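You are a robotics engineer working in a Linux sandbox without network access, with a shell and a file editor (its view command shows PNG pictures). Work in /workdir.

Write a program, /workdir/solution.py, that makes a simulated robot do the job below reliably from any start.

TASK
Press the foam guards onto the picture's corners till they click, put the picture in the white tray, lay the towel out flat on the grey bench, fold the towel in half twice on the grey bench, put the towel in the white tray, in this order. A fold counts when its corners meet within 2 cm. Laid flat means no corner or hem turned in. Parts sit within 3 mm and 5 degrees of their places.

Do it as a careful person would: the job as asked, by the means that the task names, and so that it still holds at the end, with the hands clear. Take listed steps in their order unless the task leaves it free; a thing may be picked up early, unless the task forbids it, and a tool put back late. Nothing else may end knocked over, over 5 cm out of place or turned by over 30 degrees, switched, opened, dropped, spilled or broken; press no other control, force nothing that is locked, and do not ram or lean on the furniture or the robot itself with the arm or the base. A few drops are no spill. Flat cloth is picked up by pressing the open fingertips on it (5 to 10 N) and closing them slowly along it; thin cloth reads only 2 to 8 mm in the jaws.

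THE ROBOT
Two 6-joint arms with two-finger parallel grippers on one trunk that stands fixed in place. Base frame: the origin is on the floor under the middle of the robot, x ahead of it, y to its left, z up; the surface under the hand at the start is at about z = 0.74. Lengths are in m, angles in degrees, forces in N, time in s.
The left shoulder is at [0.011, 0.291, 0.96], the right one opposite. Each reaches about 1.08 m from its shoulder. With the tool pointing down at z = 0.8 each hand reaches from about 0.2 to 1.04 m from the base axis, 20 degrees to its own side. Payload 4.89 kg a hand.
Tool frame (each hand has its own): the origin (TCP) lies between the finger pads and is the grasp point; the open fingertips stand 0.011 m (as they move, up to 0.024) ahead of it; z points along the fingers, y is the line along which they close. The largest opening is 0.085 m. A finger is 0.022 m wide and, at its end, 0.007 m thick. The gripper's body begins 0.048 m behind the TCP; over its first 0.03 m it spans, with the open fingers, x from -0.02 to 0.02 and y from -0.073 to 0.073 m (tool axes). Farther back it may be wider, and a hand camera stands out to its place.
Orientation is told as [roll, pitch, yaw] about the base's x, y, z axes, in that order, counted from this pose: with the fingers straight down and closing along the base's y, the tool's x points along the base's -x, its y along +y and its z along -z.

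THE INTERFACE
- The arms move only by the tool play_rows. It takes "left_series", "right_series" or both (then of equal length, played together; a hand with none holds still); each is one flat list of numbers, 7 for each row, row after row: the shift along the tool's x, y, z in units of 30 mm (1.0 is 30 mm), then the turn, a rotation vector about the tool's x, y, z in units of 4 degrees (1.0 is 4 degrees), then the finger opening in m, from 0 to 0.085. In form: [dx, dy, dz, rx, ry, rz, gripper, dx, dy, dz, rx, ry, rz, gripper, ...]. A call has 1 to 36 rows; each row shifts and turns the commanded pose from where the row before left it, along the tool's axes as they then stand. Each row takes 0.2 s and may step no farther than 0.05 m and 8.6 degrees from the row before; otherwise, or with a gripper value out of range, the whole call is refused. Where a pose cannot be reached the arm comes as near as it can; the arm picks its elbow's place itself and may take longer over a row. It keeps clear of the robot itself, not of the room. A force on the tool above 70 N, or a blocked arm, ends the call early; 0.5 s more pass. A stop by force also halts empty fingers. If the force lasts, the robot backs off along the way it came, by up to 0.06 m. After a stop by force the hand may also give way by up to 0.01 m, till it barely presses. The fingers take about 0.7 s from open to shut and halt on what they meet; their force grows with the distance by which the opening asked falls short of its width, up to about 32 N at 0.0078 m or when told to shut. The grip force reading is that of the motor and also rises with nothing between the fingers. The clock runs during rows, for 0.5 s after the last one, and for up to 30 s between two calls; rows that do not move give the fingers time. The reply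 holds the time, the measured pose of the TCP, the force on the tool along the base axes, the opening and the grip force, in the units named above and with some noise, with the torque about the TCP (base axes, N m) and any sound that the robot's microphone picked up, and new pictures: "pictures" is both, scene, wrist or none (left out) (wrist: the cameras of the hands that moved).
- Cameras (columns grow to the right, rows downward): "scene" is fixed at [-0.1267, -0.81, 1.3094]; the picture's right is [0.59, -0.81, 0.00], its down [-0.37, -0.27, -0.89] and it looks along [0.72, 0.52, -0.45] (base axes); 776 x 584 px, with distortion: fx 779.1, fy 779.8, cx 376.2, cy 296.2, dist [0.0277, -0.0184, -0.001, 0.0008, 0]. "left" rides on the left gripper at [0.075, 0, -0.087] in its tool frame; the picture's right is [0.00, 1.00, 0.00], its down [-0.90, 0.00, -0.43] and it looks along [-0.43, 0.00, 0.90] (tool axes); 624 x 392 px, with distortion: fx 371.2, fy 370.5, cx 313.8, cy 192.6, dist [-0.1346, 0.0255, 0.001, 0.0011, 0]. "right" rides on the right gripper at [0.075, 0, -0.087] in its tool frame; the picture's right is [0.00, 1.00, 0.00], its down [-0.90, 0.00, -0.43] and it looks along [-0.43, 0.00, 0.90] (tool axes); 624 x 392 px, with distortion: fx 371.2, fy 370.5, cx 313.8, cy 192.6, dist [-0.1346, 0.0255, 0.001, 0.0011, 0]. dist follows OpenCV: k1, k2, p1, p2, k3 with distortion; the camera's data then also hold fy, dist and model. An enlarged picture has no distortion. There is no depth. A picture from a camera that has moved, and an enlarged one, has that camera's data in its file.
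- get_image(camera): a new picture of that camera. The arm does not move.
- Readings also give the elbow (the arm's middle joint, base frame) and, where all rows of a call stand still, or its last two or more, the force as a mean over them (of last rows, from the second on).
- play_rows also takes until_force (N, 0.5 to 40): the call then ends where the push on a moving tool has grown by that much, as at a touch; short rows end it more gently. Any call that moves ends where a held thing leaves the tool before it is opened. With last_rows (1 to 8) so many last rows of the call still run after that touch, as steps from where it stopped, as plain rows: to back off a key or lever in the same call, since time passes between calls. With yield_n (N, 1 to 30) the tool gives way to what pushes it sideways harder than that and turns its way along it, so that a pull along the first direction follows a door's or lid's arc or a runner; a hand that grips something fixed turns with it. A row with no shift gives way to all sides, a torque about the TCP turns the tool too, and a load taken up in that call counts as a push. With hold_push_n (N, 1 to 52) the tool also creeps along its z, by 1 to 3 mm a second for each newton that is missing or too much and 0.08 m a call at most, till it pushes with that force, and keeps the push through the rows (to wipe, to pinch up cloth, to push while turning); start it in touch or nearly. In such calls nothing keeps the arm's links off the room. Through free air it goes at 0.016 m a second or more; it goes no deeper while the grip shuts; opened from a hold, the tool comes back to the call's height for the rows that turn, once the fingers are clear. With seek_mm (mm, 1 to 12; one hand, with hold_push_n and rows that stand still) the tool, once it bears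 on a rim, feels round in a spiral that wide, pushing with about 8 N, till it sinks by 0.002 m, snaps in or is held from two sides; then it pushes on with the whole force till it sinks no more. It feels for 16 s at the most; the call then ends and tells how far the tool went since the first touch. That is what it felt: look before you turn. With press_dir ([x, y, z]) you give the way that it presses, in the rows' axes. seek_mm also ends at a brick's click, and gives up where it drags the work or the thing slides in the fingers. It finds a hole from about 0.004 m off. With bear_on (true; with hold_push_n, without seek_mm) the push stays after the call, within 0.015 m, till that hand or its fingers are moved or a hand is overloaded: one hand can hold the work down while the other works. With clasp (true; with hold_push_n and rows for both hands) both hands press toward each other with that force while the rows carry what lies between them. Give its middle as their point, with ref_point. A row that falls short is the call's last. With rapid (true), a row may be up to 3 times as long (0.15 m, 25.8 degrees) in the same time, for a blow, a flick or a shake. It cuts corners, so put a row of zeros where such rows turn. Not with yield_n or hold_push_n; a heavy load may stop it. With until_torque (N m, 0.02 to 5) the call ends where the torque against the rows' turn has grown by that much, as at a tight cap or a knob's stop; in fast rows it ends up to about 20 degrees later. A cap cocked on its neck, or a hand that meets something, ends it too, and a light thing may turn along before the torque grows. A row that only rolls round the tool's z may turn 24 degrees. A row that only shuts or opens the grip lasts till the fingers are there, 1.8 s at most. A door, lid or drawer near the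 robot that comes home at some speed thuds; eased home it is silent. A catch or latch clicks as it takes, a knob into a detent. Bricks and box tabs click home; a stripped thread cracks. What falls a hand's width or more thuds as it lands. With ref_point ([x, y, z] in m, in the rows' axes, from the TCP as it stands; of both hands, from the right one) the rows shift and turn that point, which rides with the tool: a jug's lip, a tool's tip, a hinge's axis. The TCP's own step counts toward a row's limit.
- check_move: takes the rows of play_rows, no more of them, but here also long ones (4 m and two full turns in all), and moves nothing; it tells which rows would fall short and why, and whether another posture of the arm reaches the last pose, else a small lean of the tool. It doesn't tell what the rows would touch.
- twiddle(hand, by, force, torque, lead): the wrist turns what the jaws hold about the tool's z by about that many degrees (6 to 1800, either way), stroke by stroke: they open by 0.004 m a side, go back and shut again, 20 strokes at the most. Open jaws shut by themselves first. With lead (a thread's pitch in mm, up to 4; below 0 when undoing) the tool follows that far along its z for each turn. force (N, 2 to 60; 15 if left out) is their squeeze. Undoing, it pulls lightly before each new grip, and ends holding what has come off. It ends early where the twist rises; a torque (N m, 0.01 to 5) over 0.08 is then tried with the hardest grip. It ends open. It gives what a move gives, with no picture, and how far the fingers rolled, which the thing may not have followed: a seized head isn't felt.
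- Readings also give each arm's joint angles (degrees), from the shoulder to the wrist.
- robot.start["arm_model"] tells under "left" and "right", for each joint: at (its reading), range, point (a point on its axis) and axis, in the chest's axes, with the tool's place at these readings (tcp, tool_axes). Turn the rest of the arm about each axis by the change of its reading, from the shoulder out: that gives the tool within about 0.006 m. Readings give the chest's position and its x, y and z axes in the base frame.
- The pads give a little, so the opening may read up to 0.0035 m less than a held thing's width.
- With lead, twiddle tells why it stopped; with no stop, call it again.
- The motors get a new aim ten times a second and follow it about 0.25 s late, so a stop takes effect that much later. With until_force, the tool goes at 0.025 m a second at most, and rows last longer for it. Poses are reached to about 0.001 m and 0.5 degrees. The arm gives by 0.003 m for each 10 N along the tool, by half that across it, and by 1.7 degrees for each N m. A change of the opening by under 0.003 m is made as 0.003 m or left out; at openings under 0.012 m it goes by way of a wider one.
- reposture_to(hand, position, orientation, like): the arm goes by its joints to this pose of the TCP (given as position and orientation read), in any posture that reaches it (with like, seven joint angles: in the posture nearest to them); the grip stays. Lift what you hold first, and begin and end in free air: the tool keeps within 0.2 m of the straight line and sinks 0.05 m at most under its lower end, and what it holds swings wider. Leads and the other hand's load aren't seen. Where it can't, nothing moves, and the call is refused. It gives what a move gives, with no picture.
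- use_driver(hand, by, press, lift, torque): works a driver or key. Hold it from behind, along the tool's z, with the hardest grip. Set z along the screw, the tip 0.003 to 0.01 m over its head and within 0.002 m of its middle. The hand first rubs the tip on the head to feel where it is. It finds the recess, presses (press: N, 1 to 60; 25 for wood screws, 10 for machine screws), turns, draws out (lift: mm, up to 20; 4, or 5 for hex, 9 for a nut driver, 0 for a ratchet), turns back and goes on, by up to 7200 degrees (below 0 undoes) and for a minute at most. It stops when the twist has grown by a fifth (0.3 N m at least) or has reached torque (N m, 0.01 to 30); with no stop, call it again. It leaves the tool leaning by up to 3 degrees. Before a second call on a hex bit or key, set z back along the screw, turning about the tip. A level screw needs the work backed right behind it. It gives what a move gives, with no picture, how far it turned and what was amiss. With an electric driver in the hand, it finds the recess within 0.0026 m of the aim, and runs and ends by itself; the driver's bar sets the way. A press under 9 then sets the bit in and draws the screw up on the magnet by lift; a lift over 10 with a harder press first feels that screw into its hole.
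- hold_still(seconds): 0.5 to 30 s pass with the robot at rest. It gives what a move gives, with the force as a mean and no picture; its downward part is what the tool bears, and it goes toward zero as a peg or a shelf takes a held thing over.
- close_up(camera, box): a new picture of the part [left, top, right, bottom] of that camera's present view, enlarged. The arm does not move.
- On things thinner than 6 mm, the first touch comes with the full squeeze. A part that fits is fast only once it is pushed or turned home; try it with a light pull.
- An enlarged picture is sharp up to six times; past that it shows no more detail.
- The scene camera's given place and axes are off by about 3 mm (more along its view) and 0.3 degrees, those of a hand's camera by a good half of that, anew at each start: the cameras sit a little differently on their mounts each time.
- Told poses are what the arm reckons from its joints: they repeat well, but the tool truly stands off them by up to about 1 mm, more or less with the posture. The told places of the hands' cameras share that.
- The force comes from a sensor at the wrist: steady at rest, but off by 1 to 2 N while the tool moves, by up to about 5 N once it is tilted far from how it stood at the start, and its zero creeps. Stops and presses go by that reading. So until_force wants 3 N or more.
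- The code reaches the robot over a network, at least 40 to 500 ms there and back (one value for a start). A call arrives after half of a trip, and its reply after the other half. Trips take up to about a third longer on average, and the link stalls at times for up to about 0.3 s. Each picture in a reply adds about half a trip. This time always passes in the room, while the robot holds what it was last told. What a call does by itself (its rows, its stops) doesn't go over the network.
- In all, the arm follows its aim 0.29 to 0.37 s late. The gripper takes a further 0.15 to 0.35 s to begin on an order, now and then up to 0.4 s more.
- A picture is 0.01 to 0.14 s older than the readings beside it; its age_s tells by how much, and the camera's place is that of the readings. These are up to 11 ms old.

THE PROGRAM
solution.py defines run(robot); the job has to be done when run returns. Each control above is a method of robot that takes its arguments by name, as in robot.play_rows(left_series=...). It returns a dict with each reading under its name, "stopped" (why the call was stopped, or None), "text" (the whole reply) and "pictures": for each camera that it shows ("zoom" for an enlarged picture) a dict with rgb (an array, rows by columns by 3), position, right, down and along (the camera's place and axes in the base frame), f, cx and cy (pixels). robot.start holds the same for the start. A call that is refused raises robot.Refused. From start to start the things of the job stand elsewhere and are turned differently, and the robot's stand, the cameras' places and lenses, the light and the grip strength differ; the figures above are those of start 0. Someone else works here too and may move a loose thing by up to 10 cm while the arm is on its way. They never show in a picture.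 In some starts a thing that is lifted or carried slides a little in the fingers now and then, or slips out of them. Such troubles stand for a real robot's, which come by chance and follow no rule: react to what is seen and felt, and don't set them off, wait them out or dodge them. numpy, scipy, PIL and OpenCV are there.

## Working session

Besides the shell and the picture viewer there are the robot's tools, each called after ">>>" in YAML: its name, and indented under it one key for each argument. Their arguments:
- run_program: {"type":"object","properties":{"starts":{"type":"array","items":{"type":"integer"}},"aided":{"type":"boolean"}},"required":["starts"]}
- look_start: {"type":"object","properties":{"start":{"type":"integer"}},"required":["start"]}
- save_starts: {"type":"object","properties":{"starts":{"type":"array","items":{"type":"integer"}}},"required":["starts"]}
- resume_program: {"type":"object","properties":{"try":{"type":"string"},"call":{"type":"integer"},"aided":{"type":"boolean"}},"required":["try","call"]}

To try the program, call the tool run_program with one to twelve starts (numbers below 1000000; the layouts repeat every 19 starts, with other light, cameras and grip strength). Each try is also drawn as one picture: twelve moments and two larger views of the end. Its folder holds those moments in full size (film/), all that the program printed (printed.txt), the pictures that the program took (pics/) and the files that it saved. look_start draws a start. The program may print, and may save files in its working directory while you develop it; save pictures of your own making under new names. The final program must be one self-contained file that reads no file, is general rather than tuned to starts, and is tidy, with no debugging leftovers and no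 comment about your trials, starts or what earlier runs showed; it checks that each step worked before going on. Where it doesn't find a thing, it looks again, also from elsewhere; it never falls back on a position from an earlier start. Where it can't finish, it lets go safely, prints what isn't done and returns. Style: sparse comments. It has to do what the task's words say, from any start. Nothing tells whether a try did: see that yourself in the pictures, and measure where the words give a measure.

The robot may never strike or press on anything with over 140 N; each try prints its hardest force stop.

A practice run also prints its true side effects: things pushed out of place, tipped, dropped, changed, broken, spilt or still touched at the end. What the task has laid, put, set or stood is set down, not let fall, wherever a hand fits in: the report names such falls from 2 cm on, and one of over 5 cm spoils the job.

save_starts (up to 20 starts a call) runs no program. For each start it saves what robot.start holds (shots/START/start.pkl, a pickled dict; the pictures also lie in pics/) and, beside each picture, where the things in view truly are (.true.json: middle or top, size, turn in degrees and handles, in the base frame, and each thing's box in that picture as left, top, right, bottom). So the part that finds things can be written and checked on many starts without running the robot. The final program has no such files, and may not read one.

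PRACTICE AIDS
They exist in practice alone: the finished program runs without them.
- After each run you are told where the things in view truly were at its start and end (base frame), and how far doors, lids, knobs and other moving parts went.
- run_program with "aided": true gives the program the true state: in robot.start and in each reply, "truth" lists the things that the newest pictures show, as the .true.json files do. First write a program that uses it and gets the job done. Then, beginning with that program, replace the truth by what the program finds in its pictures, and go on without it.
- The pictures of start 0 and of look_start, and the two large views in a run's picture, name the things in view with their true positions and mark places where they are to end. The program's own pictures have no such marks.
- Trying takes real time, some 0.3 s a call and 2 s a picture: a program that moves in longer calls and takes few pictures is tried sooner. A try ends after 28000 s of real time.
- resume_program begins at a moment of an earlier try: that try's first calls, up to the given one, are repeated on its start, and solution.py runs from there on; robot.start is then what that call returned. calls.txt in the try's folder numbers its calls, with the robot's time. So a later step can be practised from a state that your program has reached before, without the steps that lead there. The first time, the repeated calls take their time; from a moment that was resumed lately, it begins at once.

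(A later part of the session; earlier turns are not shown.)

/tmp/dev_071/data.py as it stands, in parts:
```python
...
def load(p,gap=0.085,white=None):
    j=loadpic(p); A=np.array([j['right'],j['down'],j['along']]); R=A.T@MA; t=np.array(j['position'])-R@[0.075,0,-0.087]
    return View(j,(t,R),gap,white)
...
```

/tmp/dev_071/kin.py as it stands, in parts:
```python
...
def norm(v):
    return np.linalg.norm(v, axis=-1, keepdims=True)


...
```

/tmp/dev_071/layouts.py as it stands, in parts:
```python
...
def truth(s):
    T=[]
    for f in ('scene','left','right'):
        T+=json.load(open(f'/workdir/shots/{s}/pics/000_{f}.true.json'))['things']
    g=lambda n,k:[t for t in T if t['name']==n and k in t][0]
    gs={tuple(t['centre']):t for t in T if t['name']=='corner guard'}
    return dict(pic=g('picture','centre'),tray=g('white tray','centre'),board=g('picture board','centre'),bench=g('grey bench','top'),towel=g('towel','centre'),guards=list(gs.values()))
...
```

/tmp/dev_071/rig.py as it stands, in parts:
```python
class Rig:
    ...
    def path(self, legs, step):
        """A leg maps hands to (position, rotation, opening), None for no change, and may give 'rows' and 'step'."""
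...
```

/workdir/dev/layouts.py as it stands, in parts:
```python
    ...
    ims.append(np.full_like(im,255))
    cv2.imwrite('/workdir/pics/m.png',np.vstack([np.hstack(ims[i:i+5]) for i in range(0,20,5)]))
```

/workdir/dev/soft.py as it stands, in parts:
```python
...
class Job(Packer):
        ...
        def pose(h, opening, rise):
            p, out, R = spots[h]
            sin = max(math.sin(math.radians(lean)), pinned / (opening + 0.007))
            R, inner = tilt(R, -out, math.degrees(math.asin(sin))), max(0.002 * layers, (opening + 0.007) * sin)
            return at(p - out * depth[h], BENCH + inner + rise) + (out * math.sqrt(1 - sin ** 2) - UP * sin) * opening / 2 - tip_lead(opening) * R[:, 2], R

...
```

>>> run_program:
  starts: [38,20,40,22,42,45,46,28,48,49,33,54]
  aided: true

```text
start 38: the program ran to its end; ended at 1121 s after 340 calls; force stops 0; side effects: none; picture: runs/073_start38/film.png
truly, at the start (base frame, m): corner guard middle [0.6, 0.221, 0.763], turned -164.0 degrees; corner guard middle [0.622, 0.148, 0.763], turned -164.0 degrees; corner guard middle [0.504, 0.193, 0.763], turned -164.0 degrees; corner guard middle [0.526, 0.12, 0.763], turned -164.0 degrees; picture middle [0.61, 0.011, 0.764], turned -164.0 degrees; white tray top [0.565, -0.541, 0.744], turned -94.0 degrees; towel middle [0.634, -0.219, 0.759], its own corners [[0.586, -0.234, 0.743], [0.639, -0.337, 0.743], [0.727, -0.087, 0.744], [0.532, -0.11, 0.743]], 31% lying open; grey bench top [0.77, -0.22, 0.74], turned -90.0 degrees; picture board middle [0.588, 0.086, 0.749], turned -164.0 degrees; white tray middle [0.565, -0.541, 0.767], turned -94.0 degrees
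truly, at the end (base frame, m): corner guard middle [0.635, -0.498, 0.763], turned 176.0 degrees; corner guard middle [0.629, -0.591, 0.763], turned 85.0 degrees; corner guard middle [0.502, -0.489, 0.763], turned -94.0 degrees; corner guard middle [0.495, -0.582, 0.763], turned -5.0 degrees; picture middle [0.565, -0.54, 0.754], turned 176.0 degrees; white tray top [0.568, -0.538, 0.744], turned -94.0 degrees; towel middle [0.467, -0.14, 0.751], its own corners [[0.335, -0.231, 0.757], [0.456, 0.028, 0.744], [0.445, 0.026, 0.743], [0.344, -0.249, 0.744]], 40% lying open; grey bench top [0.77, -0.22, 0.74], turned -90.0 degrees; white tray middle [0.568, -0.538, 0.767], turned -94.0 degrees

start 20: the program ran to its end; ended at 371 s after 115 calls; force stops 0; side effects: none; picture: runs/073_start20/film.png
truly, at the start (base frame, m): corner guard middle [0.479, 0.187, 0.763], turned -125.0 degrees; corner guard middle [0.542, 0.143, 0.763], turned -125.0 degrees; corner guard middle [0.422, 0.105, 0.763], turned -125.0 degrees; corner guard middle [0.484, 0.061, 0.763], turned -125.0 degrees; picture middle [0.618, 0.029, 0.764], turned -125.0 degrees; white tray top [0.524, -0.553, 0.744], turned -101.0 degrees; towel middle [0.505, -0.153, 0.761], its own corners [[0.462, -0.181, 0.743], [0.546, -0.265, 0.744], [0.542, -0.044, 0.766], [0.358, -0.145, 0.745]], 30% lying open; grey bench top [0.72, -0.22, 0.74], turned -90.0 degrees; white tray middle [0.524, -0.553, 0.767], turned -101.0 degrees; picture board middle [0.554, 0.074, 0.749], turned -125.0 degrees
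truly, at the end (base frame, m): corner guard middle [0.617, 0.111, 0.773], turned -124.0 degrees; corner guard middle [0.662, 0.08, 0.778], turned 147.0 degrees; corner guard middle [0.541, 0.001, 0.773], turned -35.0 degrees; corner guard middle [0.618, -0.052, 0.773], turned 56.0 degrees; picture middle [0.617, 0.03, 0.764], turned -125.0 degrees; white tray top [0.524, -0.553, 0.744], turned -101.0 degrees; towel middle [0.51, -0.168, 0.76], its own corners [[0.447, -0.197, 0.743], [0.555, -0.278, 0.743], [0.576, -0.066, 0.765], [0.361, -0.139, 0.745]], 29% lying open; grey bench top [0.72, -0.22, 0.74], turned -90.0 degrees; white tray middle [0.524, -0.553, 0.767], turned -101.0 degrees
FAIL not all guards clicked on

start 40: the program ran to its end; ended at 1277 s after 364 calls; force stops 0; side effects: none; picture: runs/073_start40/film.png
truly, at the start (base frame, m): corner guard middle [0.655, 0.179, 0.763], turned 177.0 degrees; corner guard middle [0.651, 0.103, 0.763], turned 177.0 degrees; corner guard middle [0.555, 0.184, 0.763], turned 177.0 degrees; corner guard middle [0.551, 0.108, 0.763], turned 177.0 degrees; picture middle [0.595, -0.022, 0.764], turned 177.0 degrees; towel middle [0.43, -0.212, 0.763], its own corners [[0.391, -0.238, 0.743], [0.492, -0.301, 0.743], [0.443, -0.078, 0.743], [0.292, -0.238, 0.743]], 25% lying open; grey bench top [0.67, -0.27, 0.74], turned -90.0 degrees; picture board middle [0.599, 0.056, 0.749], turned 177.0 degrees; white tray middle [0.458, -0.547, 0.767], turned -91.0 degrees
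truly, at the end (base frame, m): corner guard middle [0.526, -0.495, 0.763], turned 178.0 degrees; corner guard middle [0.523, -0.589, 0.763], turned 88.0 degrees; corner guard middle [0.393, -0.49, 0.763], turned -92.0 degrees; picture middle [0.458, -0.54, 0.754], turned 178.0 degrees; white tray top [0.459, -0.544, 0.744], turned -92.0 degrees; towel middle [0.457, -0.548, 0.78], its own corners [[0.335, -0.516, 0.765], [0.371, -0.483, 0.789], [0.368, -0.479, 0.775], [0.388, -0.463, 0.777]], 25% lying open; grey bench top [0.67, -0.27, 0.74], turned -90.0 degrees; white tray middle [0.459, -0.544, 0.767], turned -92.0 degrees

start 22: the program ran to its end; ended at 1622 s after 481 calls; force stops 0; side effects: none; picture: runs/073_start22/film.png
truly, at the start (base frame, m): corner guard middle [0.686, -0.038, 0.763], turned 10.0 degrees; corner guard middle [0.673, 0.037, 0.763], turned 10.0 degrees; corner guard middle [0.784, -0.021, 0.763], turned 10.0 degrees; corner guard middle [0.772, 0.054, 0.763], turned 10.0 degrees; picture middle [0.701, 0.171, 0.764], turned 10.0 degrees; white tray top [0.612, -0.447, 0.744], turned -73.0 degrees; towel middle [0.555, -0.164, 0.762], its own corners [[0.523, -0.2, 0.743], [0.628, -0.254, 0.743], [0.55, -0.016, 0.744], [0.426, -0.171, 0.743]], 27% lying open; grey bench top [0.82, -0.17, 0.74], turned -90.0 degrees; white tray middle [0.612, -0.447, 0.767], turned -73.0 degrees; picture board middle [0.714, 0.094, 0.749], turned 10.0 degrees
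truly, at the end (base frame, m): corner guard middle [0.563, -0.521, 0.763], turned 17.0 degrees; corner guard middle [0.535, -0.431, 0.763], turned -73.0 degrees; corner guard middle [0.69, -0.481, 0.763], turned 107.0 degrees; corner guard middle [0.662, -0.392, 0.763], turned -164.0 degrees; picture middle [0.612, -0.456, 0.754], turned 17.0 degrees; white tray top [0.613, -0.451, 0.744], turned -73.0 degrees; towel middle [0.604, -0.465, 0.78], its own corners [[0.495, -0.413, 0.783], [0.493, -0.43, 0.773], [0.491, -0.486, 0.768], [0.494, -0.428, 0.796]], 24% lying open; grey bench top [0.82, -0.17, 0.74], turned -90.0 degrees; white tray middle [0.613, -0.451, 0.767], turned -73.0 degrees

start 42: the program ran to its end; ended at 1220 s after 359 calls; force stops 0; side effects: none; picture: runs/073_start42/film.png
truly, at the start (base frame, m): corner guard middle [0.615, 0.127, 0.763], turned 158.0 degrees; corner guard middle [0.587, 0.057, 0.763], turned 158.0 degrees; corner guard middle [0.522, 0.165, 0.763], turned 158.0 degrees; corner guard middle [0.494, 0.094, 0.763], turned 158.0 degrees; picture middle [0.493, -0.043, 0.764], turned 158.0 degrees; white tray top [0.463, -0.509, 0.744], turned -82.0 degrees; towel middle [0.474, -0.196, 0.767], its own corners [[0.445, -0.234, 0.743], [0.557, -0.266, 0.743], [0.457, -0.049, 0.764], [0.359, -0.257, 0.743]], 26% lying open; grey bench top [0.67, -0.27, 0.74], turned -90.0 degrees; picture board middle [0.522, 0.029, 0.749], turned 158.0 degrees; white tray middle [0.463, -0.509, 0.767], turned -82.0 degrees
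truly, at the end (base frame, m): corner guard middle [0.401, -0.561, 0.763], turned 7.0 degrees; corner guard middle [0.39, -0.468, 0.763], turned -83.0 degrees; white tray top [0.462, -0.506, 0.744], turned -83.0 degrees; towel middle [0.46, -0.519, 0.781], its own corners [[0.369, -0.47, 0.795], [0.364, -0.466, 0.775], [0.363, -0.459, 0.782], [0.36, -0.456, 0.79]], 22% lying open; grey bench top [0.67, -0.27, 0.74], turned -90.0 degrees; white tray middle [0.462, -0.506, 0.767], turned -83.0 degrees

start 45: the program ran to its end; ended at 1042 s after 325 calls; force stops 0; side effects: none; picture: runs/073_start45/film.png
truly, at the start (base frame, m): corner guard middle [0.521, 0.194, 0.763], turned -106.0 degrees; corner guard middle [0.595, 0.173, 0.763], turned -106.0 degrees; corner guard middle [0.494, 0.098, 0.763], turned -106.0 degrees; corner guard middle [0.568, 0.077, 0.763], turned -106.0 degrees; picture middle [0.704, 0.091, 0.764], turned -106.0 degrees; white tray top [0.545, -0.604, 0.744], turned -88.0 degrees; towel middle [0.658, -0.221, 0.759], its own corners [[0.612, -0.237, 0.743], [0.668, -0.339, 0.743], [0.76, -0.088, 0.743], [0.531, -0.131, 0.744]], 32% lying open; grey bench top [0.77, -0.27, 0.74], turned -90.0 degrees; picture board middle [0.629, 0.112, 0.749], turned -106.0 degrees; white tray middle [0.545, -0.604, 0.767], turned -88.0 degrees
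truly, at the end (base frame, m): corner guard middle [0.609, -0.547, 0.763], turned 178.0 degrees; corner guard middle [0.476, -0.542, 0.763], turned -93.0 degrees; corner guard middle [0.472, -0.635, 0.763], turned -2.0 degrees; picture middle [0.541, -0.591, 0.754], turned 178.0 degrees; white tray top [0.543, -0.602, 0.744], turned -88.0 degrees; towel middle [0.553, -0.606, 0.78], its own corners [[0.467, -0.547, 0.785], [0.475, -0.551, 0.812], [0.477, -0.535, 0.802], [0.476, -0.538, 0.794]], 22% lying open; grey bench top [0.77, -0.27, 0.74], turned -90.0 degrees; white tray middle [0.543, -0.602, 0.767], turned -88.0 degrees
FAIL the towel was not found

start 46: the program ran to its end; ended at 1134 s after 335 calls; force stops 0; side effects: none; picture: runs/073_start46/film.png
truly, at the start (base frame, m): corner guard middle [0.711, 0.086, 0.763], turned 131.0 degrees; corner guard middle [0.654, 0.036, 0.763], turned 131.0 degrees; corner guard middle [0.646, 0.162, 0.763], turned 131.0 degrees; corner guard middle [0.588, 0.112, 0.763], turned 131.0 degrees; picture middle [0.525, -0.01, 0.764], turned 131.0 degrees; white tray top [0.509, -0.529, 0.744], turned -103.0 degrees; towel middle [0.597, -0.197, 0.761], its own corners [[0.548, -0.203, 0.743], [0.6, -0.307, 0.743], [0.689, -0.072, 0.744], [0.486, -0.114, 0.769]], 27% lying open; grey bench top [0.72, -0.27, 0.74], turned -90.0 degrees; picture board middle [0.584, 0.041, 0.749], turned 131.0 degrees; white tray middle [0.509, -0.529, 0.767], turned -103.0 degrees
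truly, at the end (base frame, m): corner guard middle [0.433, -0.56, 0.763], turned -13.0 degrees; corner guard middle [0.455, -0.469, 0.763], turned -103.0 degrees; corner guard middle [0.563, -0.59, 0.763], turned 77.0 degrees; picture middle [0.509, -0.53, 0.754], turned -13.0 degrees; white tray top [0.509, -0.529, 0.744], turned -103.0 degrees; towel middle [0.511, -0.529, 0.782], its own corners [[0.437, -0.453, 0.791], [0.448, -0.448, 0.775], [0.455, -0.442, 0.779], [0.45, -0.433, 0.781]], 23% lying open; grey bench top [0.72, -0.27, 0.74], turned -90.0 degrees; white tray middle [0.509, -0.529, 0.767], turned -103.0 degrees

start 28: the program ran to its end; ended at 1476 s after 409 calls; force stops 0; side effects: none; picture: runs/073_start28/film.png
truly, at the start (base frame, m): corner guard middle [0.774, 0.004, 0.763], turned 96.0 degrees; corner guard middle [0.699, -0.004, 0.763], turned 96.0 degrees; corner guard middle [0.764, 0.104, 0.763], turned 96.0 degrees; corner guard middle [0.688, 0.096, 0.763], turned 96.0 degrees; picture middle [0.566, 0.032, 0.764], turned 96.0 degrees; white tray top [0.516, -0.66, 0.744], turned -94.0 degrees; towel middle [0.536, -0.218, 0.761], its own corners [[0.495, -0.244, 0.743], [0.578, -0.324, 0.743], [0.562, -0.082, 0.743], [0.383, -0.206, 0.743]], 29% lying open; grey bench top [0.72, -0.32, 0.74], turned -90.0 degrees; picture board middle [0.644, 0.04, 0.749], turned 96.0 degrees; white tray middle [0.516, -0.66, 0.767], turned -94.0 degrees
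truly, at the end (base frame, m): corner guard middle [0.443, -0.69, 0.763], turned -6.0 degrees; corner guard middle [0.453, -0.597, 0.763], turned -97.0 degrees; corner guard middle [0.586, -0.613, 0.763], turned 173.0 degrees; picture middle [0.514, -0.652, 0.754], turned -7.0 degrees; white tray top [0.516, -0.658, 0.744], turned -94.0 degrees; towel middle [0.518, -0.658, 0.782], its own corners [[0.428, -0.581, 0.785], [0.438, -0.584, 0.779], [0.457, -0.595, 0.776], [0.422, -0.597, 0.8]], 22% lying open; grey bench top [0.72, -0.32, 0.74], turned -90.0 degrees; white tray middle [0.516, -0.658, 0.767], turned -94.0 degrees

start 48: the program ran to its end; ended at 328 s after 84 calls; force stops 0; side effects: picture guard2 is still touched; picture: runs/073_start48/film.png
truly, at the start (base frame, m): corner guard middle [0.558, 0.076, 0.763], turned -56.0 degrees; corner guard middle [0.621, 0.118, 0.763], turned -56.0 degrees; corner guard middle [0.614, -0.007, 0.763], turned -56.0 degrees; corner guard middle [0.677, 0.036, 0.763], turned -56.0 degrees; picture middle [0.754, 0.149, 0.764], turned -56.0 degrees; white tray top [0.542, -0.507, 0.744], turned -82.0 degrees; towel middle [0.55, -0.165, 0.763], its own corners [[0.511, -0.185, 0.743], [0.604, -0.258, 0.743], [0.573, -0.034, 0.753], [0.416, -0.162, 0.743]], 23% lying open; grey bench top [0.77, -0.22, 0.74], turned -90.0 degrees; white tray middle [0.542, -0.507, 0.767], turned -82.0 degrees; picture board middle [0.69, 0.105, 0.749], turned -56.0 degrees
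truly, at the end (base frame, m): corner guard middle [0.673, 0.174, 0.773], turned -56.0 degrees; corner guard middle [0.75, 0.227, 0.773], turned -145.0 degrees; corner guard middle [0.351, 0.625, 1.025], turned 12.0 degrees; corner guard middle [0.826, 0.117, 0.773], turned 125.0 degrees; picture middle [0.749, 0.145, 0.764], turned -55.0 degrees; white tray top [0.542, -0.507, 0.744], turned -82.0 degrees; towel middle [0.539, -0.176, 0.762], its own corners [[0.516, -0.204, 0.743], [0.617, -0.257, 0.743], [0.522, -0.092, 0.743], [0.402, -0.171, 0.743]], 25% lying open; grey bench top [0.77, -0.22, 0.74], turned -90.0 degrees; white tray middle [0.542, -0.507, 0.767], turned -82.0 degrees
FAIL no loose guard was found

start 49: the program ran to its end; ended at 1412 s after 427 calls; force stops 0; side effects: none; picture: runs/073_start49/film.png
truly, at the start (base frame, m): corner guard middle [0.498, 0.147, 0.763], turned 157.0 degrees; corner guard middle [0.468, 0.077, 0.763], turned 157.0 degrees; corner guard middle [0.406, 0.186, 0.763], turned 157.0 degrees; corner guard middle [0.376, 0.116, 0.763], turned 157.0 degrees; picture middle [0.373, -0.022, 0.764], turned 157.0 degrees; towel middle [0.403, -0.203, 0.762], its own corners [[0.361, -0.231, 0.743], [0.444, -0.314, 0.745], [0.453, -0.077, 0.761], [0.258, -0.195, 0.744]], 29% lying open; grey bench top [0.62, -0.22, 0.74], turned -90.0 degrees; white tray middle [0.384, -0.571, 0.767], turned -85.0 degrees; picture board middle [0.403, 0.05, 0.749], turned 157.0 degrees
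truly, at the end (base frame, m): corner guard middle [0.321, -0.625, 0.763], turned 5.0 degrees; corner guard middle [0.311, -0.532, 0.763], turned -84.0 degrees; corner guard middle [0.454, -0.611, 0.762], turned 95.0 degrees; corner guard middle [0.444, -0.518, 0.763], turned -174.0 degrees; picture middle [0.382, -0.572, 0.754], turned 6.0 degrees; white tray top [0.384, -0.571, 0.744], turned -85.0 degrees; towel middle [0.711, -0.092, 0.751], its own corners [[0.795, -0.305, 0.743], [0.511, -0.226, 0.746], [0.776, 0.06, 0.766], [0.764, 0.022, 0.742]], 59% lying open; grey bench top [0.62, -0.22, 0.74], turned -90.0 degrees; white tray middle [0.384, -0.571, 0.767], turned -85.0 degrees
A guard does not seem to sit on its corner.
FAIL the towel does not lie flat

start 33: the program ran to its end; ended at 1097 s after 332 calls; force stops 0; side effects: none; picture: runs/073_start33/film.png
truly, at the start (base frame, m): corner guard middle [0.509, 0.252, 0.763], turned -81.0 degrees; corner guard middle [0.584, 0.263, 0.763], turned -81.0 degrees; corner guard middle [0.525, 0.153, 0.763], turned -81.0 degrees; corner guard middle [0.6, 0.165, 0.763], turned -81.0 degrees; picture middle [0.718, 0.234, 0.764], turned -81.0 degrees; white tray top [0.473, -0.414, 0.744], turned -62.0 degrees; towel middle [0.461, -0.009, 0.761], its own corners [[0.4, -0.034, 0.743], [0.51, -0.11, 0.743], [0.515, 0.109, 0.776], [0.309, 0.013, 0.744]], 30% lying open; grey bench top [0.67, -0.12, 0.74], turned -90.0 degrees; picture board middle [0.641, 0.222, 0.749], turned -81.0 degrees; white tray middle [0.473, -0.414, 0.767], turned -62.0 degrees
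truly, at the end (base frame, m): corner guard middle [0.39, -0.4, 0.763], turned -62.0 degrees; corner guard middle [0.433, -0.483, 0.763], turned 28.0 degrees; picture middle [0.47, -0.411, 0.754], turned -153.0 degrees; white tray top [0.473, -0.413, 0.744], turned -62.0 degrees; towel middle [0.482, -0.411, 0.78], its own corners [[0.372, -0.398, 0.796], [0.374, -0.401, 0.775], [0.372, -0.4, 0.781], [0.368, -0.383, 0.784]], 22% lying open; grey bench top [0.67, -0.12, 0.74], turned -90.0 degrees; white tray middle [0.473, -0.413, 0.767], turned -62.0 degrees; orange t-shirt middle [0.671, -0.721, 0.772], its own corners (two of the hem, then the upper outer ends) [[0.586, -0.735, 0.742], [0.663, -0.717, 0.741], [0.719, -0.819, 0.741], [0.614, -0.647, 0.741]], the middle of its top edge [0.761, -0.749, 0.742], 20% lying open

start 54: the program ran to its end; ended at 1208 s after 361 calls; force stops 0; side effects: none; picture: runs/073_start54/film.png
truly, at the start (base frame, m): corner guard middle [0.379, -0.089, 0.763], turned -4.0 degrees; corner guard middle [0.384, -0.013, 0.763], turned -4.0 degrees; corner guard middle [0.479, -0.095, 0.763], turned -4.0 degrees; corner guard middle [0.484, -0.02, 0.763], turned -4.0 degrees; picture middle [0.442, 0.111, 0.764], turned -4.0 degrees; white tray top [0.478, -0.543, 0.744], turned -68.0 degrees; towel middle [0.503, -0.222, 0.76], its own corners [[0.477, -0.264, 0.743], [0.588, -0.299, 0.744], [0.503, -0.093, 0.783], [0.355, -0.272, 0.743]], 30% lying open; grey bench top [0.67, -0.27, 0.74], turned -90.0 degrees; picture board middle [0.437, 0.033, 0.749], turned -4.0 degrees; white tray middle [0.478, -0.543, 0.767], turned -68.0 degrees
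truly, at the end (base frame, m): corner guard middle [0.52, -0.477, 0.763], turned -158.0 degrees; corner guard middle [0.556, -0.563, 0.763], turned 113.0 degrees; corner guard middle [0.397, -0.528, 0.763], turned -68.0 degrees; picture middle [0.477, -0.546, 0.754], turned -158.0 degrees; white tray top [0.479, -0.545, 0.744], turned -67.0 degrees; towel middle [0.461, -0.557, 0.78], its own corners [[0.357, -0.523, 0.778], [0.349, -0.524, 0.784], [0.357, -0.527, 0.792], [0.359, -0.539, 0.772]], 22% lying open; grey bench top [0.67, -0.27, 0.74], turned -90.0 degrees; white tray middle [0.479, -0.545, 0.767], turned -67.0 degrees
```

```bash
cd /workdir; cat > /tmp/d.py <<'E'
import sys,json,glob,numpy as np
np.set_printoptions(suppress=True,linewidth=220)
def rot(a): a=np.radians(a); return np.array([[np.cos(a),-np.sin(a)],[np.sin(a),np.cos(a)]])
def cycles(*runs):
    out=[]
    for d in [x for a in runs for x in sorted(glob.glob('/workdir/runs/%s_start*'%a))]:
        try: N=[json.loads(l) for l in open(d+'/data.jsonl')]
        except Exception: continue
        c=None
        for n in N:
            n={k:(np.array(v) if isinstance(v,list) else v) for k,v in n.items()}
            if n['tag']=='flat':
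                c={'name':d.split('/')[-1][:3]+'_'+d.split('start')[1],'dir':d}; out.append(c); e=n['corners'][1]+n['corners'][2]-n['corners'][0]-n['corners'][3]; c['yaw']=np.degrees(np.arctan2(e[1],e[0])); c['ids']=n['ids']
            if c is None: continue
            n['C']=n['own'][c['ids']]; tag=n['tag']
            if tag in('took','held'): tag+='2' if 'F1left' in c else '1'
            c[tag]=n
    return out
def L(c,v,yaw=None): return (np.asarray(v,float)[...,:2]@rot(c['yaw'] if yaw is None else yaw))*1000
def sp(C): return max(np.linalg.norm((a-b)[:2]) for a in C for b in C)*1000
def f(v): return ' '.join('(%3.0f %3.0f)'%tuple(x) for x in np.reshape(v,(-1,2)))
if __name__=='__main__':
  for c in cycles(*sys.argv[1:]):
    s=c['name'].ljust(8)+'%5.0f '%c['flat']['t']+c['flat']['hem'][0]
    if 'F1left' in c:
        C=c['F1left']['C']; s+=' F1 '+f(L(c,[C[1]-C[0],C[2]-C[3]]))
    if 'F2' in c:
        C=c['F2']['C']; s+=' F2 '+f(L(c,C[1:]-C[0]))+' S%2.0f'%sp(C)
    if 'boxed' in c:
        B=c['boxed']; s+=' d '+f(L(c,B['C'][1:]-B['C'][0],B['goal'][2])-L(c,C[1:]-C[0],c['gripped']['pose'][2]))+' S%2.0f'%sp(B['C'])+' n%d l%d r%d q%d x%d'%tuple(1000*B[k] for k in('nest','dl','dr','squeeze','x'))+' g%.0f %.0f'%tuple(c['over']['gaps']*1000)
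    print(s)
E
python3 /tmp/d.py 073
```

```text
073_22    363 c F1 (  1   0) (  3   7)
073_22    519 r F1 (  2   2) ( -2   6) F2 (  1   3) ( -1  20) ( -0   4) S20 d (  4   4) ( -3   3) ( -6   5) S23 n8 l40 r48 q-3 x25 g7 12
073_22    871 r F1 ( -1  -6) (  5   5) F2 ( -2  -5) ( -2  13) ( -7  -1) S18 d ( -0   6) (  9   7) ( -8   5) S27 n-6 l40 r40 q5 x8 g7 9
073_22   1495 c F1 ( -0   2) (  1   4) F2 ( -1   2) (  7  13) (  5  -3) S16 d ( 19  51) ( 18  56) ( 15  58) S73 n8 l28 r40 q5 x8 g7 9
073_28    350 c F1 (  1  -1) (  3   6) F2 (  2   0) ( -1  -1) ( -1 -14) S14 d (  7   8) ( -7   1) (-11   1) S29 n8 l40 r40 q-3 x8 g8 13
073_28    605 c F1 (  0   1) (  4   2) F2 ( -2   1) ( -2  11) ( -6  -3) S15 d (-53  10) (-51  15) (-54  13) S61 n8 l28 r40 q-3 x-10 g6 10
073_28   1301 c F1 (  1  -1) ( -1   1) F2 ( -2  -1) ( -2   4) ( -2  -9) S13 d (-17  10) (-27   8) (-32   5) S34 n-6 l40 r48 q5 x8 g8 13
073_33    316 c F1 ( -2  -1) ( -0   6) F2 ( -2  -0) ( -1   9) (  1   2) S 9 d (  9  61) (  7  63) (  8  65) S72 n-6 l40 r40 q5 x8 g7 10
073_33    576 c F1 ( -4   4) ( -2  10)
073_33    744 r F1 (  0   0) (  4   9) F2 (  0   0) ( -4   4) ( -4  -4) S 8 d (  3  11) (  5  15) ( -4  13) S19 n8 l40 r40 q5 x8 g8 10
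073_33    969 r F1 (  1  -2) ( -0  14) F2 (  0  -2) ( -5   3) (  1 -11) S15 d ( -1   4) (  8  16) ( -1  15) S19 n-6 l40 r48 q5 x-10 g9 15
073_38    391 c F1 ( -4  -1) (  1   8) F2 ( -5   0) ( -2  11) ( -2  -1) S12 d (  1  29) ( -4  25) ( -6  24) S36 n8 l28 r48 q-3 x25 g7 14
073_38    754 r F1 (  4   2) (  1  13) F2 (  3   3) (  3  16) (  6   1) S16 d ( 14  16) ( -1  14) (-20  19) S30 n-6 l28 r48 q-3 x-10 g7 15
073_38   1056 c F1 (  4   6) (-13  15)
073_40    376 c F1 ( -3  -3) (-15  16)
073_40    826 r F1 ( -3  -4) ( -1  10) F2 ( -2  -4) (  2   3) (  2 -18) S21 d ( -1   7) (-19  -2) (-22  -2) S28 n-6 l28 r48 q-3 x8 g17 13
073_40   1130 r F1 (  2  -3) (  0  14) F2 (  2  -2) ( -3  -9) (  2 -13) S13 d ( 48  56) ( 35  46) ( 34  47) S74 n-6 l28 r40 q-3 x8 g7 12
073_42    450 c F1 (  6   1) ( -1   8) F2 (  4   2) (  5   4) (  7 -12) S16 d ( 46  54) ( 23  51) ( 22  51) S75 n8 l28 r40 q5 x25 g7 14
073_42    694 c F1 (  5   4) (-14  16) F2 (  4   6) (  4  17) ( 20  20) S28 d ( 16  55) ( 13  55) (  9  54) S80 n-6 l40 r48 q5 x-10 g7 14
073_42   1092 r F1 (  1  -2) ( -6  12) F2 ( -1  -1) (  1   4) (  9  -9) S16 d (  1   8) ( -3   6) ( -5   4) S17 n-6 l28 r48 q-3 x8 g7 13
073_45    355 c F1 ( -1   0) ( -1   7) F2 ( -1   0) (  4  12) (  5   4) S13 d (  3  52) (  0  57) (  0  57) S69 n-6 l28 r40 q5 x8 g6 10
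073_45    633 c F1 (  6   2) ( -5  10) F2 (  4   3) (  1  18) (  9  12) S18 d (  8  16) ( 23  52) ( 25  55) S75 n-6 l28 r40 q5 x25 g6 12
073_45    866 r F1 (  3  -1) (  3  10) F2 ( -0  -1) ( -3   9) ( -1   1) S11 d (  9  11) ( 15   2) (  9  -5) S16 n-6 l40 r40 q-3 x-10 g7 10
073_46    446 c F1 (  4   0) ( -3  11) F2 (  1   2) (  5   6) ( 11  -2) S11 d ( 39  23) (  3  28) ( -0  27) S47 n-6 l40 r48 q5 x8 g10 12
073_46    973 r F1 (  2   1) ( -2  11) F2 (  3   2) (  5  16) (  9  -4) S20 d (  2   5) ( -6  -1) (-19  -3) S24 n-6 l40 r48 q-3 x8 g12 10
073_49    416 c F1 (  5  -1) ( -3  10) F2 (  3   0) ( -0  13) (  3  -1) S14 d ( 40  71) ( 29  66) ( 20  61) S84 n8 l40 r40 q5 x8 g8 9
073_49    606 c F1 ( -1  -2) ( -2  10) F2 ( -0  -1) (  4   2) (  9 -12) S15 d ( -4   3) ( -9   8) ( -9   7) S16 n-6 l40 r40 q-3 x8 g9 10
073_54    406 c F1 (  2   1) (  4   5) F2 (  1   0) (  1  11) ( -1   1) S11 d (  5  11) (  4  13) ( -2   9) S24 n8 l40 r48 q5 x-10 g7 13
073_54    648 r F1 (  4   3) (  0  11) F2 (  3   3) (  3   0) (  5  -4) S 7 d (  5  10) (-12  17) (-36   6) S40 n-6 l28 r48 q-3 x-10 g8 14
073_54   1050 c F1 (  3   5) ( -6  12) F2 (  1   5) (  0  11) (  8  -1) S14 d (  3  10) ( -5   6) ( -7  12) S17 n8 l40 r48 q-3 x25 g7 10
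```

```bash
cd /workdir; cat > /tmp/d2.py <<'E'
import sys; sys.path.insert(0,'/tmp')
from d import *
for c in cycles(*sys.argv[1:]):
    if 'boxed' not in c: continue
    G,O,B=c['gripped'],c['over'],c['boxed']
    def st(n,pose,z0): return ' '.join('(%4.0f %3.0f %3.0f)'%(*L(c,n['C'][k]-pose,pose[2]),(n['C'][k][2]-z0)*1000) for k in (0,3))
    print(c['name'].ljust(7),'F2',st(c['F2'],G['pose'],0.74),'G',st(G,G['pose'],0.74),'O',st(O,O['goal'],0.86),'B',st(B,B['goal'],0.772),'S%2.0f'%sp(B['C']),'l%d r%d q%d x%d'%tuple(1000*B[k] for k in('dl','dr','squeeze','x')),'h%.0f'%(500*np.linalg.norm(G['tips'][0]-G['tips'][1])),(G['gaps']*1000).round(),B['forces'][:,2].round())
E
python3 /tmp/d2.py 073 | cut -c1-210
```

```text
073_22  F2 ( -78  59   3) ( -79  62  20) G ( -62  59   3) ( -68  57  41) O ( -67  56 -38) ( -74  53  22) B ( -69  55   2) ( -75  65  17) S23 l40 r48 q-3 x25 h33 [ 8. 13.] [8. 9.]
073_22  F2 ( -92  68   3) ( -99  67  28) G ( -86  65   3) ( -95  62  30) O ( -66  65 -50) ( -85  67   3) B ( -78  61   3) ( -93  64  35) S27 l40 r40 q5 x8 h37 [12. 10.] [1. 1.]
073_22  F2 (-100  62   4) ( -95  59  31) G ( -97  62   4) ( -91  58  33) O (-107   6 -95) ( -89  54  -9) B (-109   4  -4) ( -89  59  24) S73 l28 r40 q5 x8 h43 [7. 9.] [1. 6.]
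073_28  F2 ( -91  76   3) ( -93  63  21) G ( -70  76   4) ( -88  60  23) O ( -68  72 -42) ( -85  62   6) B ( -74  76   3) ( -86  63  17) S29 l40 r40 q-3 x8 h35 [ 9. 13.] [1. 3.]
073_28  F2 (-108  62   3) (-114  59  30) G (-106  61   3) (-111  58  32) O ( -35  36 -106) ( -94  55 -34) B ( -48  37 -10) (-108  47  16) S61 l28 r40 q-3 x-10 h41 [ 7. 10.] [-0.  8.]
073_28  F2 ( -91  67   3) ( -93  58  28) G ( -70  64   3) ( -90  55  28) O ( -60  58 -53) ( -84  57   3) B ( -60  60   5) ( -94  55  28) S34 l40 r48 q5 x8 h31 [ 8. 14.] [-1.  0.]
073_33  F2 ( -93  66   3) ( -92  68  25) G ( -91  65   3) ( -89  67  26) O ( -94   3 -91) ( -86  60  -6) B (-100  -1   1) ( -91  65  19) S72 l40 r40 q5 x8 h37 [ 8. 11.] [1. 1.]
073_33  F2 ( -90  71   4) ( -94  67  28) G ( -82  69   9) ( -90  63  33) O ( -74  57 -37) ( -85  59  -2) B ( -76  59   3) ( -84  68  27) S19 l40 r40 q5 x8 h35 [ 8. 11.] [1. 2.]
073_33  F2 (-109  67   3) (-108  56  22) G (-103  66   3) (-103  56  22) O ( -90  57 -47) ( -92  61 -19) B ( -97  56   3) ( -97  60  24) S19 l40 r48 q5 x-10 h32 [12. 16.] [ 1. -1.]
073_38  F2 ( -75  56   3) ( -77  55  30) G ( -73  57   3) ( -72  54  35) O ( -75  17 -92) ( -74  45  21) B ( -84   3 -17) ( -92  27  11) S36 l28 r48 q-3 x25 h36 [ 8. 15.] [ 3. 15.]
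073_38  F2 (-116  52   3) (-110  53  22) G (-113  54   3) (-106  55  21) O ( -74  22 -95) ( -74  45 -62) B ( -72  26 -18) ( -85  46   9) S30 l28 r48 q-3 x-10 h39 [ 8. 16.] [0. 8.]
073_40  F2 ( -93  63   4) ( -91  45  21) G ( -87  67   4) ( -89  48  21) O ( -59  56 -79) ( -85  41 -28) B ( -69  64   3) ( -89  45  22) S28 l28 r48 q-3 x8 h37 [17. 14.] [5. 4.]
073_40  F2 ( -93  67   4) ( -92  55  21) G ( -87  71   5) ( -87  59  23) O (-120  20 -94) ( -83  60  -4) B (-121  25  -7) ( -86  59  17) S74 l28 r40 q-3 x8 h40 [ 8. 12.] [2. 7.]
073_42  F2 ( -81  67   5) ( -75  54  28) G ( -76  67   5) ( -74  52  30) O (-104  14 -112) ( -70  50   0) B (-104  16 -25) ( -76  55  26) S75 l28 r40 q5 x25 h41 [ 9. 14.] [ 8. 15.]
073_42  F2 (-119  50   3) ( -99  71  23) G (-114  49   3) ( -93  70  27) O (-116   1 -89) ( -91  67   0) B (-116   2   2) ( -87  77  18) S80 l40 r48 q5 x-10 h32 [ 9. 15.] [1. 2.]
073_42  F2 ( -96  62   4) ( -87  53  23) G ( -92  59   7) ( -84  50  24) O ( -89  48 -39) ( -83  46  -9) B ( -89  55   3) ( -85  50  23) S17 l28 r48 q-3 x8 h36 [ 9. 14.] [1. 1.]
073_45  F2 ( -97  59   3) ( -92  62  26) G ( -96  59   4) ( -87  62  29) O ( -92   3 -90) ( -89  50   7) B ( -96  -0  -1) ( -90  61  19) S69 l28 r40 q5 x8 h42 [ 8. 10.] [1. 5.]
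073_45  F2 ( -80  52   3) ( -71  64  28) G ( -79  52   3) ( -67  63  29) O (-100  -8 -105) ( -67  53  12) B (-100  -4 -14) ( -66  62  20) S75 l28 r40 q5 x25 h42 [ 8. 13.] [ 1. 10.]
073_45  F2 (-110  62   4) (-111  63  29) G (-105  63   4) (-107  63  29) O ( -85  56 -72) ( -93  52 -43) B ( -90  57  13) ( -82  53  39) S16 l40 r40 q-3 x-10 h36 [ 8. 10.] [1. 8.]
073_46  F2 (-101  68   3) ( -90  65  21) G ( -94  66   3) ( -82  60  36) O ( -96  30 -88) ( -82  55   8) B ( -95  32   1) ( -84  56  16) S47 l40 r48 q5 x8 h32 [11. 12.] [2. 0.]
073_46  F2 (-100  60   3) ( -91  57  21) G ( -91  65   3) ( -82  62  21) O ( -70  60 -64) ( -80  60 -16) B ( -75  65   3) ( -85  58  19) S24 l40 r48 q-3 x8 h34 [12. 10.] [2. 1.]
073_49  F2 ( -95  66   3) ( -92  65  22) G ( -85  66   3) ( -88  63  23) O (-106  -2 -104) ( -76  63 -11) B (-111  -5 -19) ( -88  55  10) S84 l40 r40 q5 x8 h36 [ 8. 10.] [-1. -0.]
073_49  F2 ( -96  76   3) ( -88  63  22) G ( -84  76   9) ( -84  63  26) O ( -76  69 -33) ( -83  58   1) B ( -93  63   3) ( -94  57  22) S16 l40 r40 q-3 x8 h36 [10. 12.] [2. 1.]
073_54  F2 (-110  65   3) (-111  66  28) G (-102  65   4) (-106  65  30) O ( -95  51 -46) (-103  58 -12) B ( -93  55   3) ( -97  65  27) S24 l40 r48 q5 x-10 h30 [ 8. 14.] [0. 0.]
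073_54  F2 (-116  65   3) (-111  61  26) G (-109  64   4) (-107  57  28) O ( -72  53 -83) ( -98  62 -30) B ( -74  48   6) (-105  51  24) S40 l28 r48 q-3 x-10 h33 [ 9. 14.] [-0.  3.]
073_54  F2 ( -76  64   4) ( -68  63  21) G ( -69  64   4) ( -59  64  21) O ( -72  52 -38) ( -66  58   5) B ( -74  54   0) ( -72  65  20) S17 l40 r48 q-3 x25 h32 [ 8. 10.] [4. 5.]
```

```bash
cd /workdir; cat > /tmp/bp.py <<'E'
import sys,cv2; sys.path.insert(0,'/tmp')
from d import *
def near(c,tag,h):
    # picture taken by the call that the note follows
    calls=[l.split() for l in open(c['dir']+'/calls.txt')]
    fs=sorted(glob.glob(c['dir']+'/pics/*_%s.json'%h)); t=c[tag]['t']
    return fs,calls
if __name__=='__main__':
    c=cycles(sys.argv[1])[1]; fs,calls=near(c,'boxed','right'); print(calls[200:203]); print(fs[30], open(fs[30]).read()[:600]); print(c['boxed']['pic'],c['boxed']['t'])
E
python3 /tmp/bp.py 073
```

```text
[['201', '645.9', 's', 'play_rows'], ['202', '649.1', 's', 'play_rows'], ['203', '650.0', 's', 'play_rows']]
/workdir/runs/073_start22/pics/231_right.json {"position": [0.6146, -0.4518, 1.0997], "right": [-0.0045, 1.0, -0.001], "down": [0.9914, 0.0046, 0.1307], "along": [0.1307, -0.0004, -0.9914], "f": 371.2, "cx": 313.8, "cy": 192.6, "fy": 370.5, "dist": [-0.1346, 0.0255, 0.001, 0.0011, 0], "model": "radial", "age_s": 0.114}
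186 606.6
```

```bash
cd /workdir; cat > /tmp/bp.py <<'E'
import sys,cv2,os; sys.path.insert(0,'/tmp')
from d import *
def stem(c,tag):
    t=c[tag]['t']; calls=[l.split() for l in open(c['dir']+'/calls.txt') if l[0].isdigit() or l.strip()[:1].isdigit()]
    n=min(calls,key=lambda w:abs(float(w[1])-t))[0]
    return c['dir']+'/pics/%03d_'%int(n)
def mont(ims,w=4):
    ims=ims+[ims[0]*0]*(-len(ims)%w); cv2.imwrite('/workdir/pics/m.png',np.vstack([np.hstack(ims[i:i+w]) for i in range(0,len(ims),w)]))
if __name__=='__main__':
    C=[c for c in cycles(sys.argv[1]) if 'boxed' in c]; ims=[]
    for k in map(int,sys.argv[2:]):
        c=C[k]
        for tag,h,box in (('F2','right',(160,10,470,290)),('gripped','left',(120,50,504,392)),('over','left',(120,50,504,392)),('boxed','right',(130,0,500,330))):
            im=cv2.imread(stem(c,tag)+h+'.png'); im=cv2.resize(im[box[1]:box[3],box[0]:box[2]],(370,330))
            cv2.putText(im,'%d %s %s'%(k,c['name'],tag),(4,18),0,0.55,(0,255,255),2); ims.append(im)
    mont(ims)
E
head -3 runs/073_start22/calls.txt; python3 /tmp/bp.py 073 5 6 7 19
```

```text
1 2.4 s play_rows
2 5.7 s play_rows
3 16.2 s play_rows[ WARN:0@0.036] global loadsave.cpp:275 findDecoder imread_('/workdir/runs/073_start28/pics/374_right.png'): can't open/read file: check file path/integrity
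Traceback (most recent call last):
  File "/tmp/bp.py", line 14, in <module>
    im=cv2.imread(stem(c,tag)+h+'.png'); im=cv2.resize(im[box[1]:box[3],box[0]:box[2]],(370,330))
                                                       ~~^^^^^^^^^^^^^^^^^^^^^^^^^^^^^
TypeError: 'NoneType' object is not subscriptable
```

View /workdir/pics/m.png

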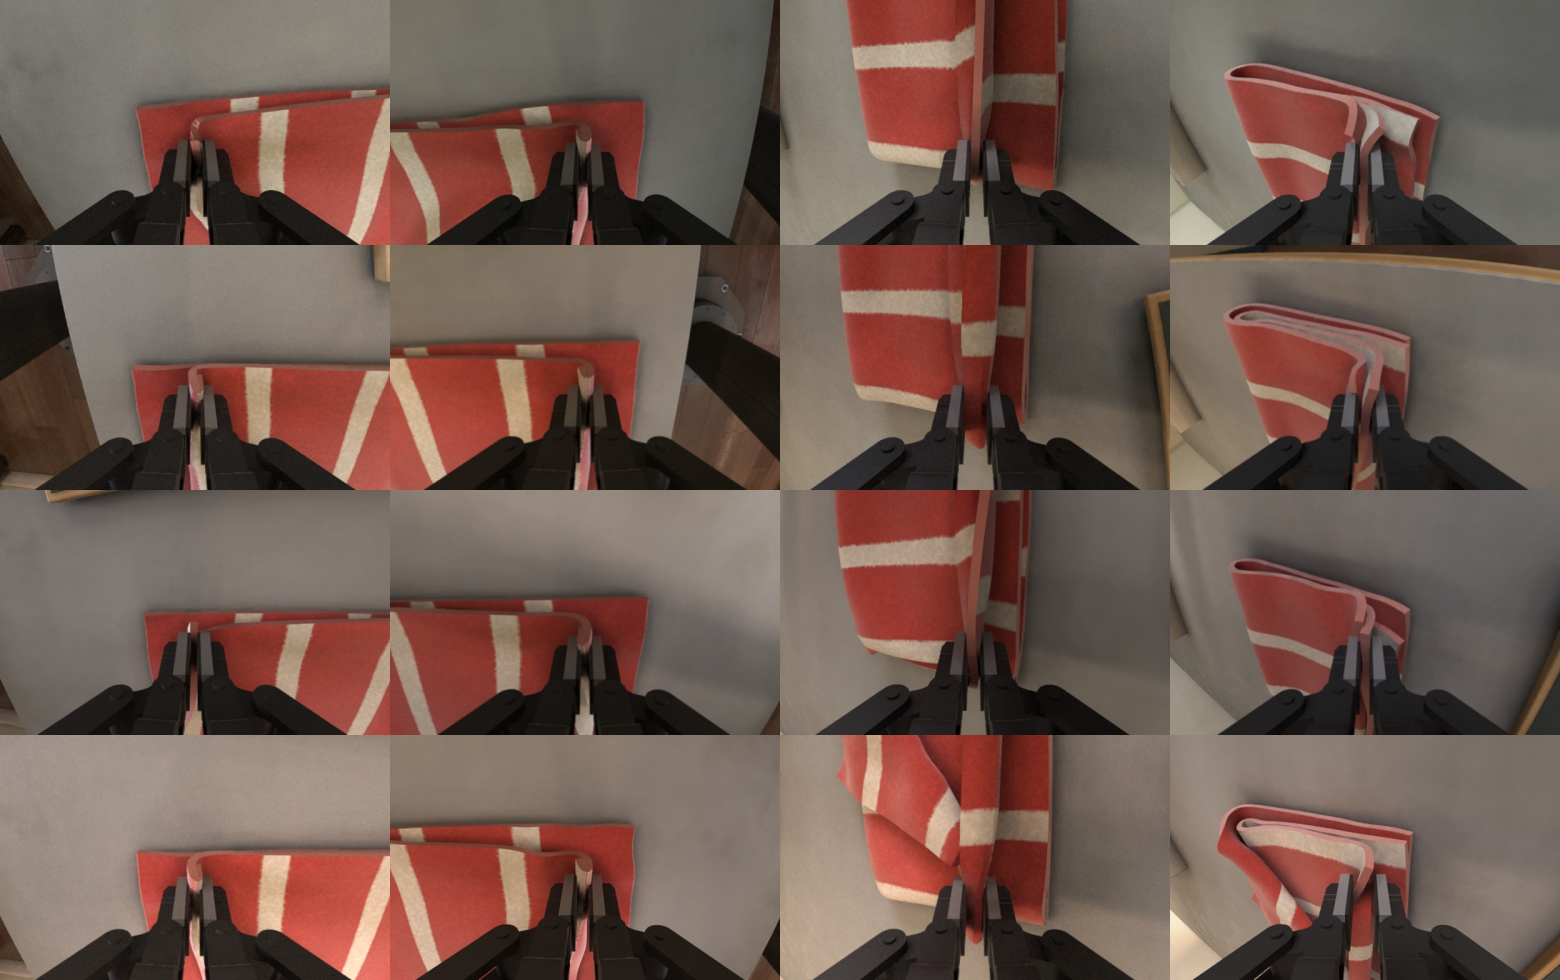

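```bash
cd /workdir; ls runs/073_start28/pics/*.png | wc -l; ls runs/073_start28/pics/*.png | tail -3; ls runs/073_start33/pics/*.png | sed 's/.*\///' | tail -22 | tr '\n' ' '; python3 /tmp/bp.py 073 3 7 14 22 2>&1 | tail -1
```

```text
144
runs/073_start28/pics/468_left.png
runs/073_start28/pics/468_right.png
runs/073_start28/pics/468_scene.png
344_left.png 344_right.png 350_left.png 350_right.png 352_left.png 352_right.png 359_left.png 359_right.png 361_left.png 361_right.png 362_right.png 366_left.png 366_right.png 368_left.png 368_right.png 373_right.png 374_left.png 379_left.png 384_left.png 385_left.png 385_right.png 385_scene.png TypeError: 'NoneType' object is not subscriptable
```

```bash
cd /workdir; python3 - <<'E'
s=open('/tmp/bp.py').read()
i=s.index('def stem'); j=s.index('def mont')
s=s[:i]+'''def stem(c,tag,d=0):
    T=[json.loads(l)['t'] for l in open(c['dir']+'/truth.jsonl')]; S=sorted({f[:f.rindex('_')+1] for f in glob.glob(c['dir']+'/pics/*.png')})
    k=max(i for i,t in enumerate(T) if t<=c[tag]['t']+0.01)
    if len(S)!=len(T): print('count',len(S),len(T))
    return S[k+len(S)-len(T)+d]
'''+s[j:]
open('/tmp/bp.py','w').write(s)
E
python3 /tmp/bp.py 073 5 6 7 19 2>&1 | tail -3
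```

```text
    return S[k+len(S)-len(T)+d]
           ~^^^^^^^^^^^^^^^^^^^
IndexError: list index out of range
```

```bash
cd /workdir; d=runs/073_start33; wc -l $d/truth.jsonl; ls $d/pics/*.png | sed 's/.*\///; s/_.*//' | sort -u | wc -l; python3 -c "
import json
print([(e['n'],e['t']) for e in map(json.loads,open('$d/truth.jsonl'))][-14:])"; ls $d/pics/*.png | sed 's/.*\///; s/_.*//' | sort -u | tail -14 | tr '\n' ' '; sed -n 75,95p $d/calls.txt | tr '\n' ';'
```

```text
333 runs/073_start33/truth.jsonl
82
[(319, 1056.5), (320, 1058.4), (321, 1061.2), (322, 1067.6), (323, 1069.5), (324, 1072.5), (325, 1074.2), (326, 1077.6), (327, 1082.6), (328, 1084.5), (329, 1087.7), (330, 1089.4), (331, 1091.9), (332, 1096.3)]
331 344 350 352 359 361 362 366 368 373 374 379 384 385 75 225.6 s play_rows;76 227.7 s play_rows;77 229.4 s play_rows;78 235.6 s play_rows;79 239.9 s play_rows;80 245.8 s play_rows;81 247.8 s play_rows;82 252.1 s play_rows;83 254.3 s play_rows;84 258.4 s play_rows;85 262.0 s play_rows;86 270.3 s play_rows;87 274.9 s play_rows;88 279.1 s play_rows;89 280.4 s play_rows;90 282.9 s play_rows;91 285.4 s play_rows;92 292.4 s play_rows;93 293.6 s play_rows;94 297.5 s play_rows;95 299.4 s play_rows;
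```

```bash
cd /workdir; python3 - <<'E'
s=open('/tmp/bp.py').read()
i=s.index('def stem'); j=s.index('def mont')
s=s[:i]+'''def stem(c,tag,d=0):
    F=glob.glob(c['dir']+'/pics/*.png'); S=sorted({f[:f.rindex('_')+1] for f in F}); extra=0; N=[]
    for x in S:
        k=int(x.split('/')[-1][:-1]); cnt=sum(f.startswith(x) for f in F)
        if k: extra+=cnt-1
        N.append(k-extra)
    if os.environ.get('DBG'): print(N[-8:])
    return S[max(i for i,n in enumerate(N) if n<=c[tag]['pic'])+d]
'''+s[j:]
open('/tmp/bp.py','w').write(s)
E
DBG=1 python3 /tmp/bp.py 073 7 2>&1 | tail -2; grep -o '"tag": "[a-zA-Z0-9]*"\|"pic": [0-9]*' runs/073_start33/data.jsonl | tail -12 | tr '\n' ' '
```

```text
[325, 328, 329, 334, 335, 340, 345, 344]
[325, 328, 329, 334, 335, 340, 345, 344]
"tag": "took" "pic": 304 "tag": "held" "pic": 307 "tag": "F2" "pic": 309 "tag": "gripped" "pic": 314 "tag": "over" "pic": 316 "tag": "boxed" "pic": 320 
```

```bash
cd /workdir; python3 - <<'E'
s=open('/tmp/bp.py').read()
i=s.index('def stem'); j=s.index('def mont')
s=s[:i]+'''M=np.array([[0,1,0],[-0.9027,0,-0.4302],[-0.4302,0,0.9027]])
def tipof(f):
    p=json.load(open(f)); R=np.array([p['right'],p['down'],p['along']]).T@M; return np.array(p['position'])+R@np.array([-0.075,0,0.1105])
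def stem(c,tag,d=0):
    S=sorted({f[:f.rindex('_')+1] for f in glob.glob(c['dir']+'/pics/*.png')})
    base,off={'flat':('held1',-1),'held1':('held1',0),'F1':('held1',1),'held2':('held2',0),'F2':('held2',1),'gripped':('gripped',0),'over':('gripped',1),'boxed':('gripped',2)}[tag]
    k=min((sum(np.linalg.norm(tipof(x+h+'.json')-t) for h,t in zip(('left','right'),c[base]['tips'])),i) for i,x in enumerate(S) if os.path.exists(x+'left.json') and os.path.exists(x+'right.json'))[1]
    return S[k+off+d]
'''+s[j:]
open('/tmp/bp.py','w').write(s)
E
python3 /tmp/bp.py 073 5 6 7 19 2>&1 | tail -2
```

```text
(no output)
```

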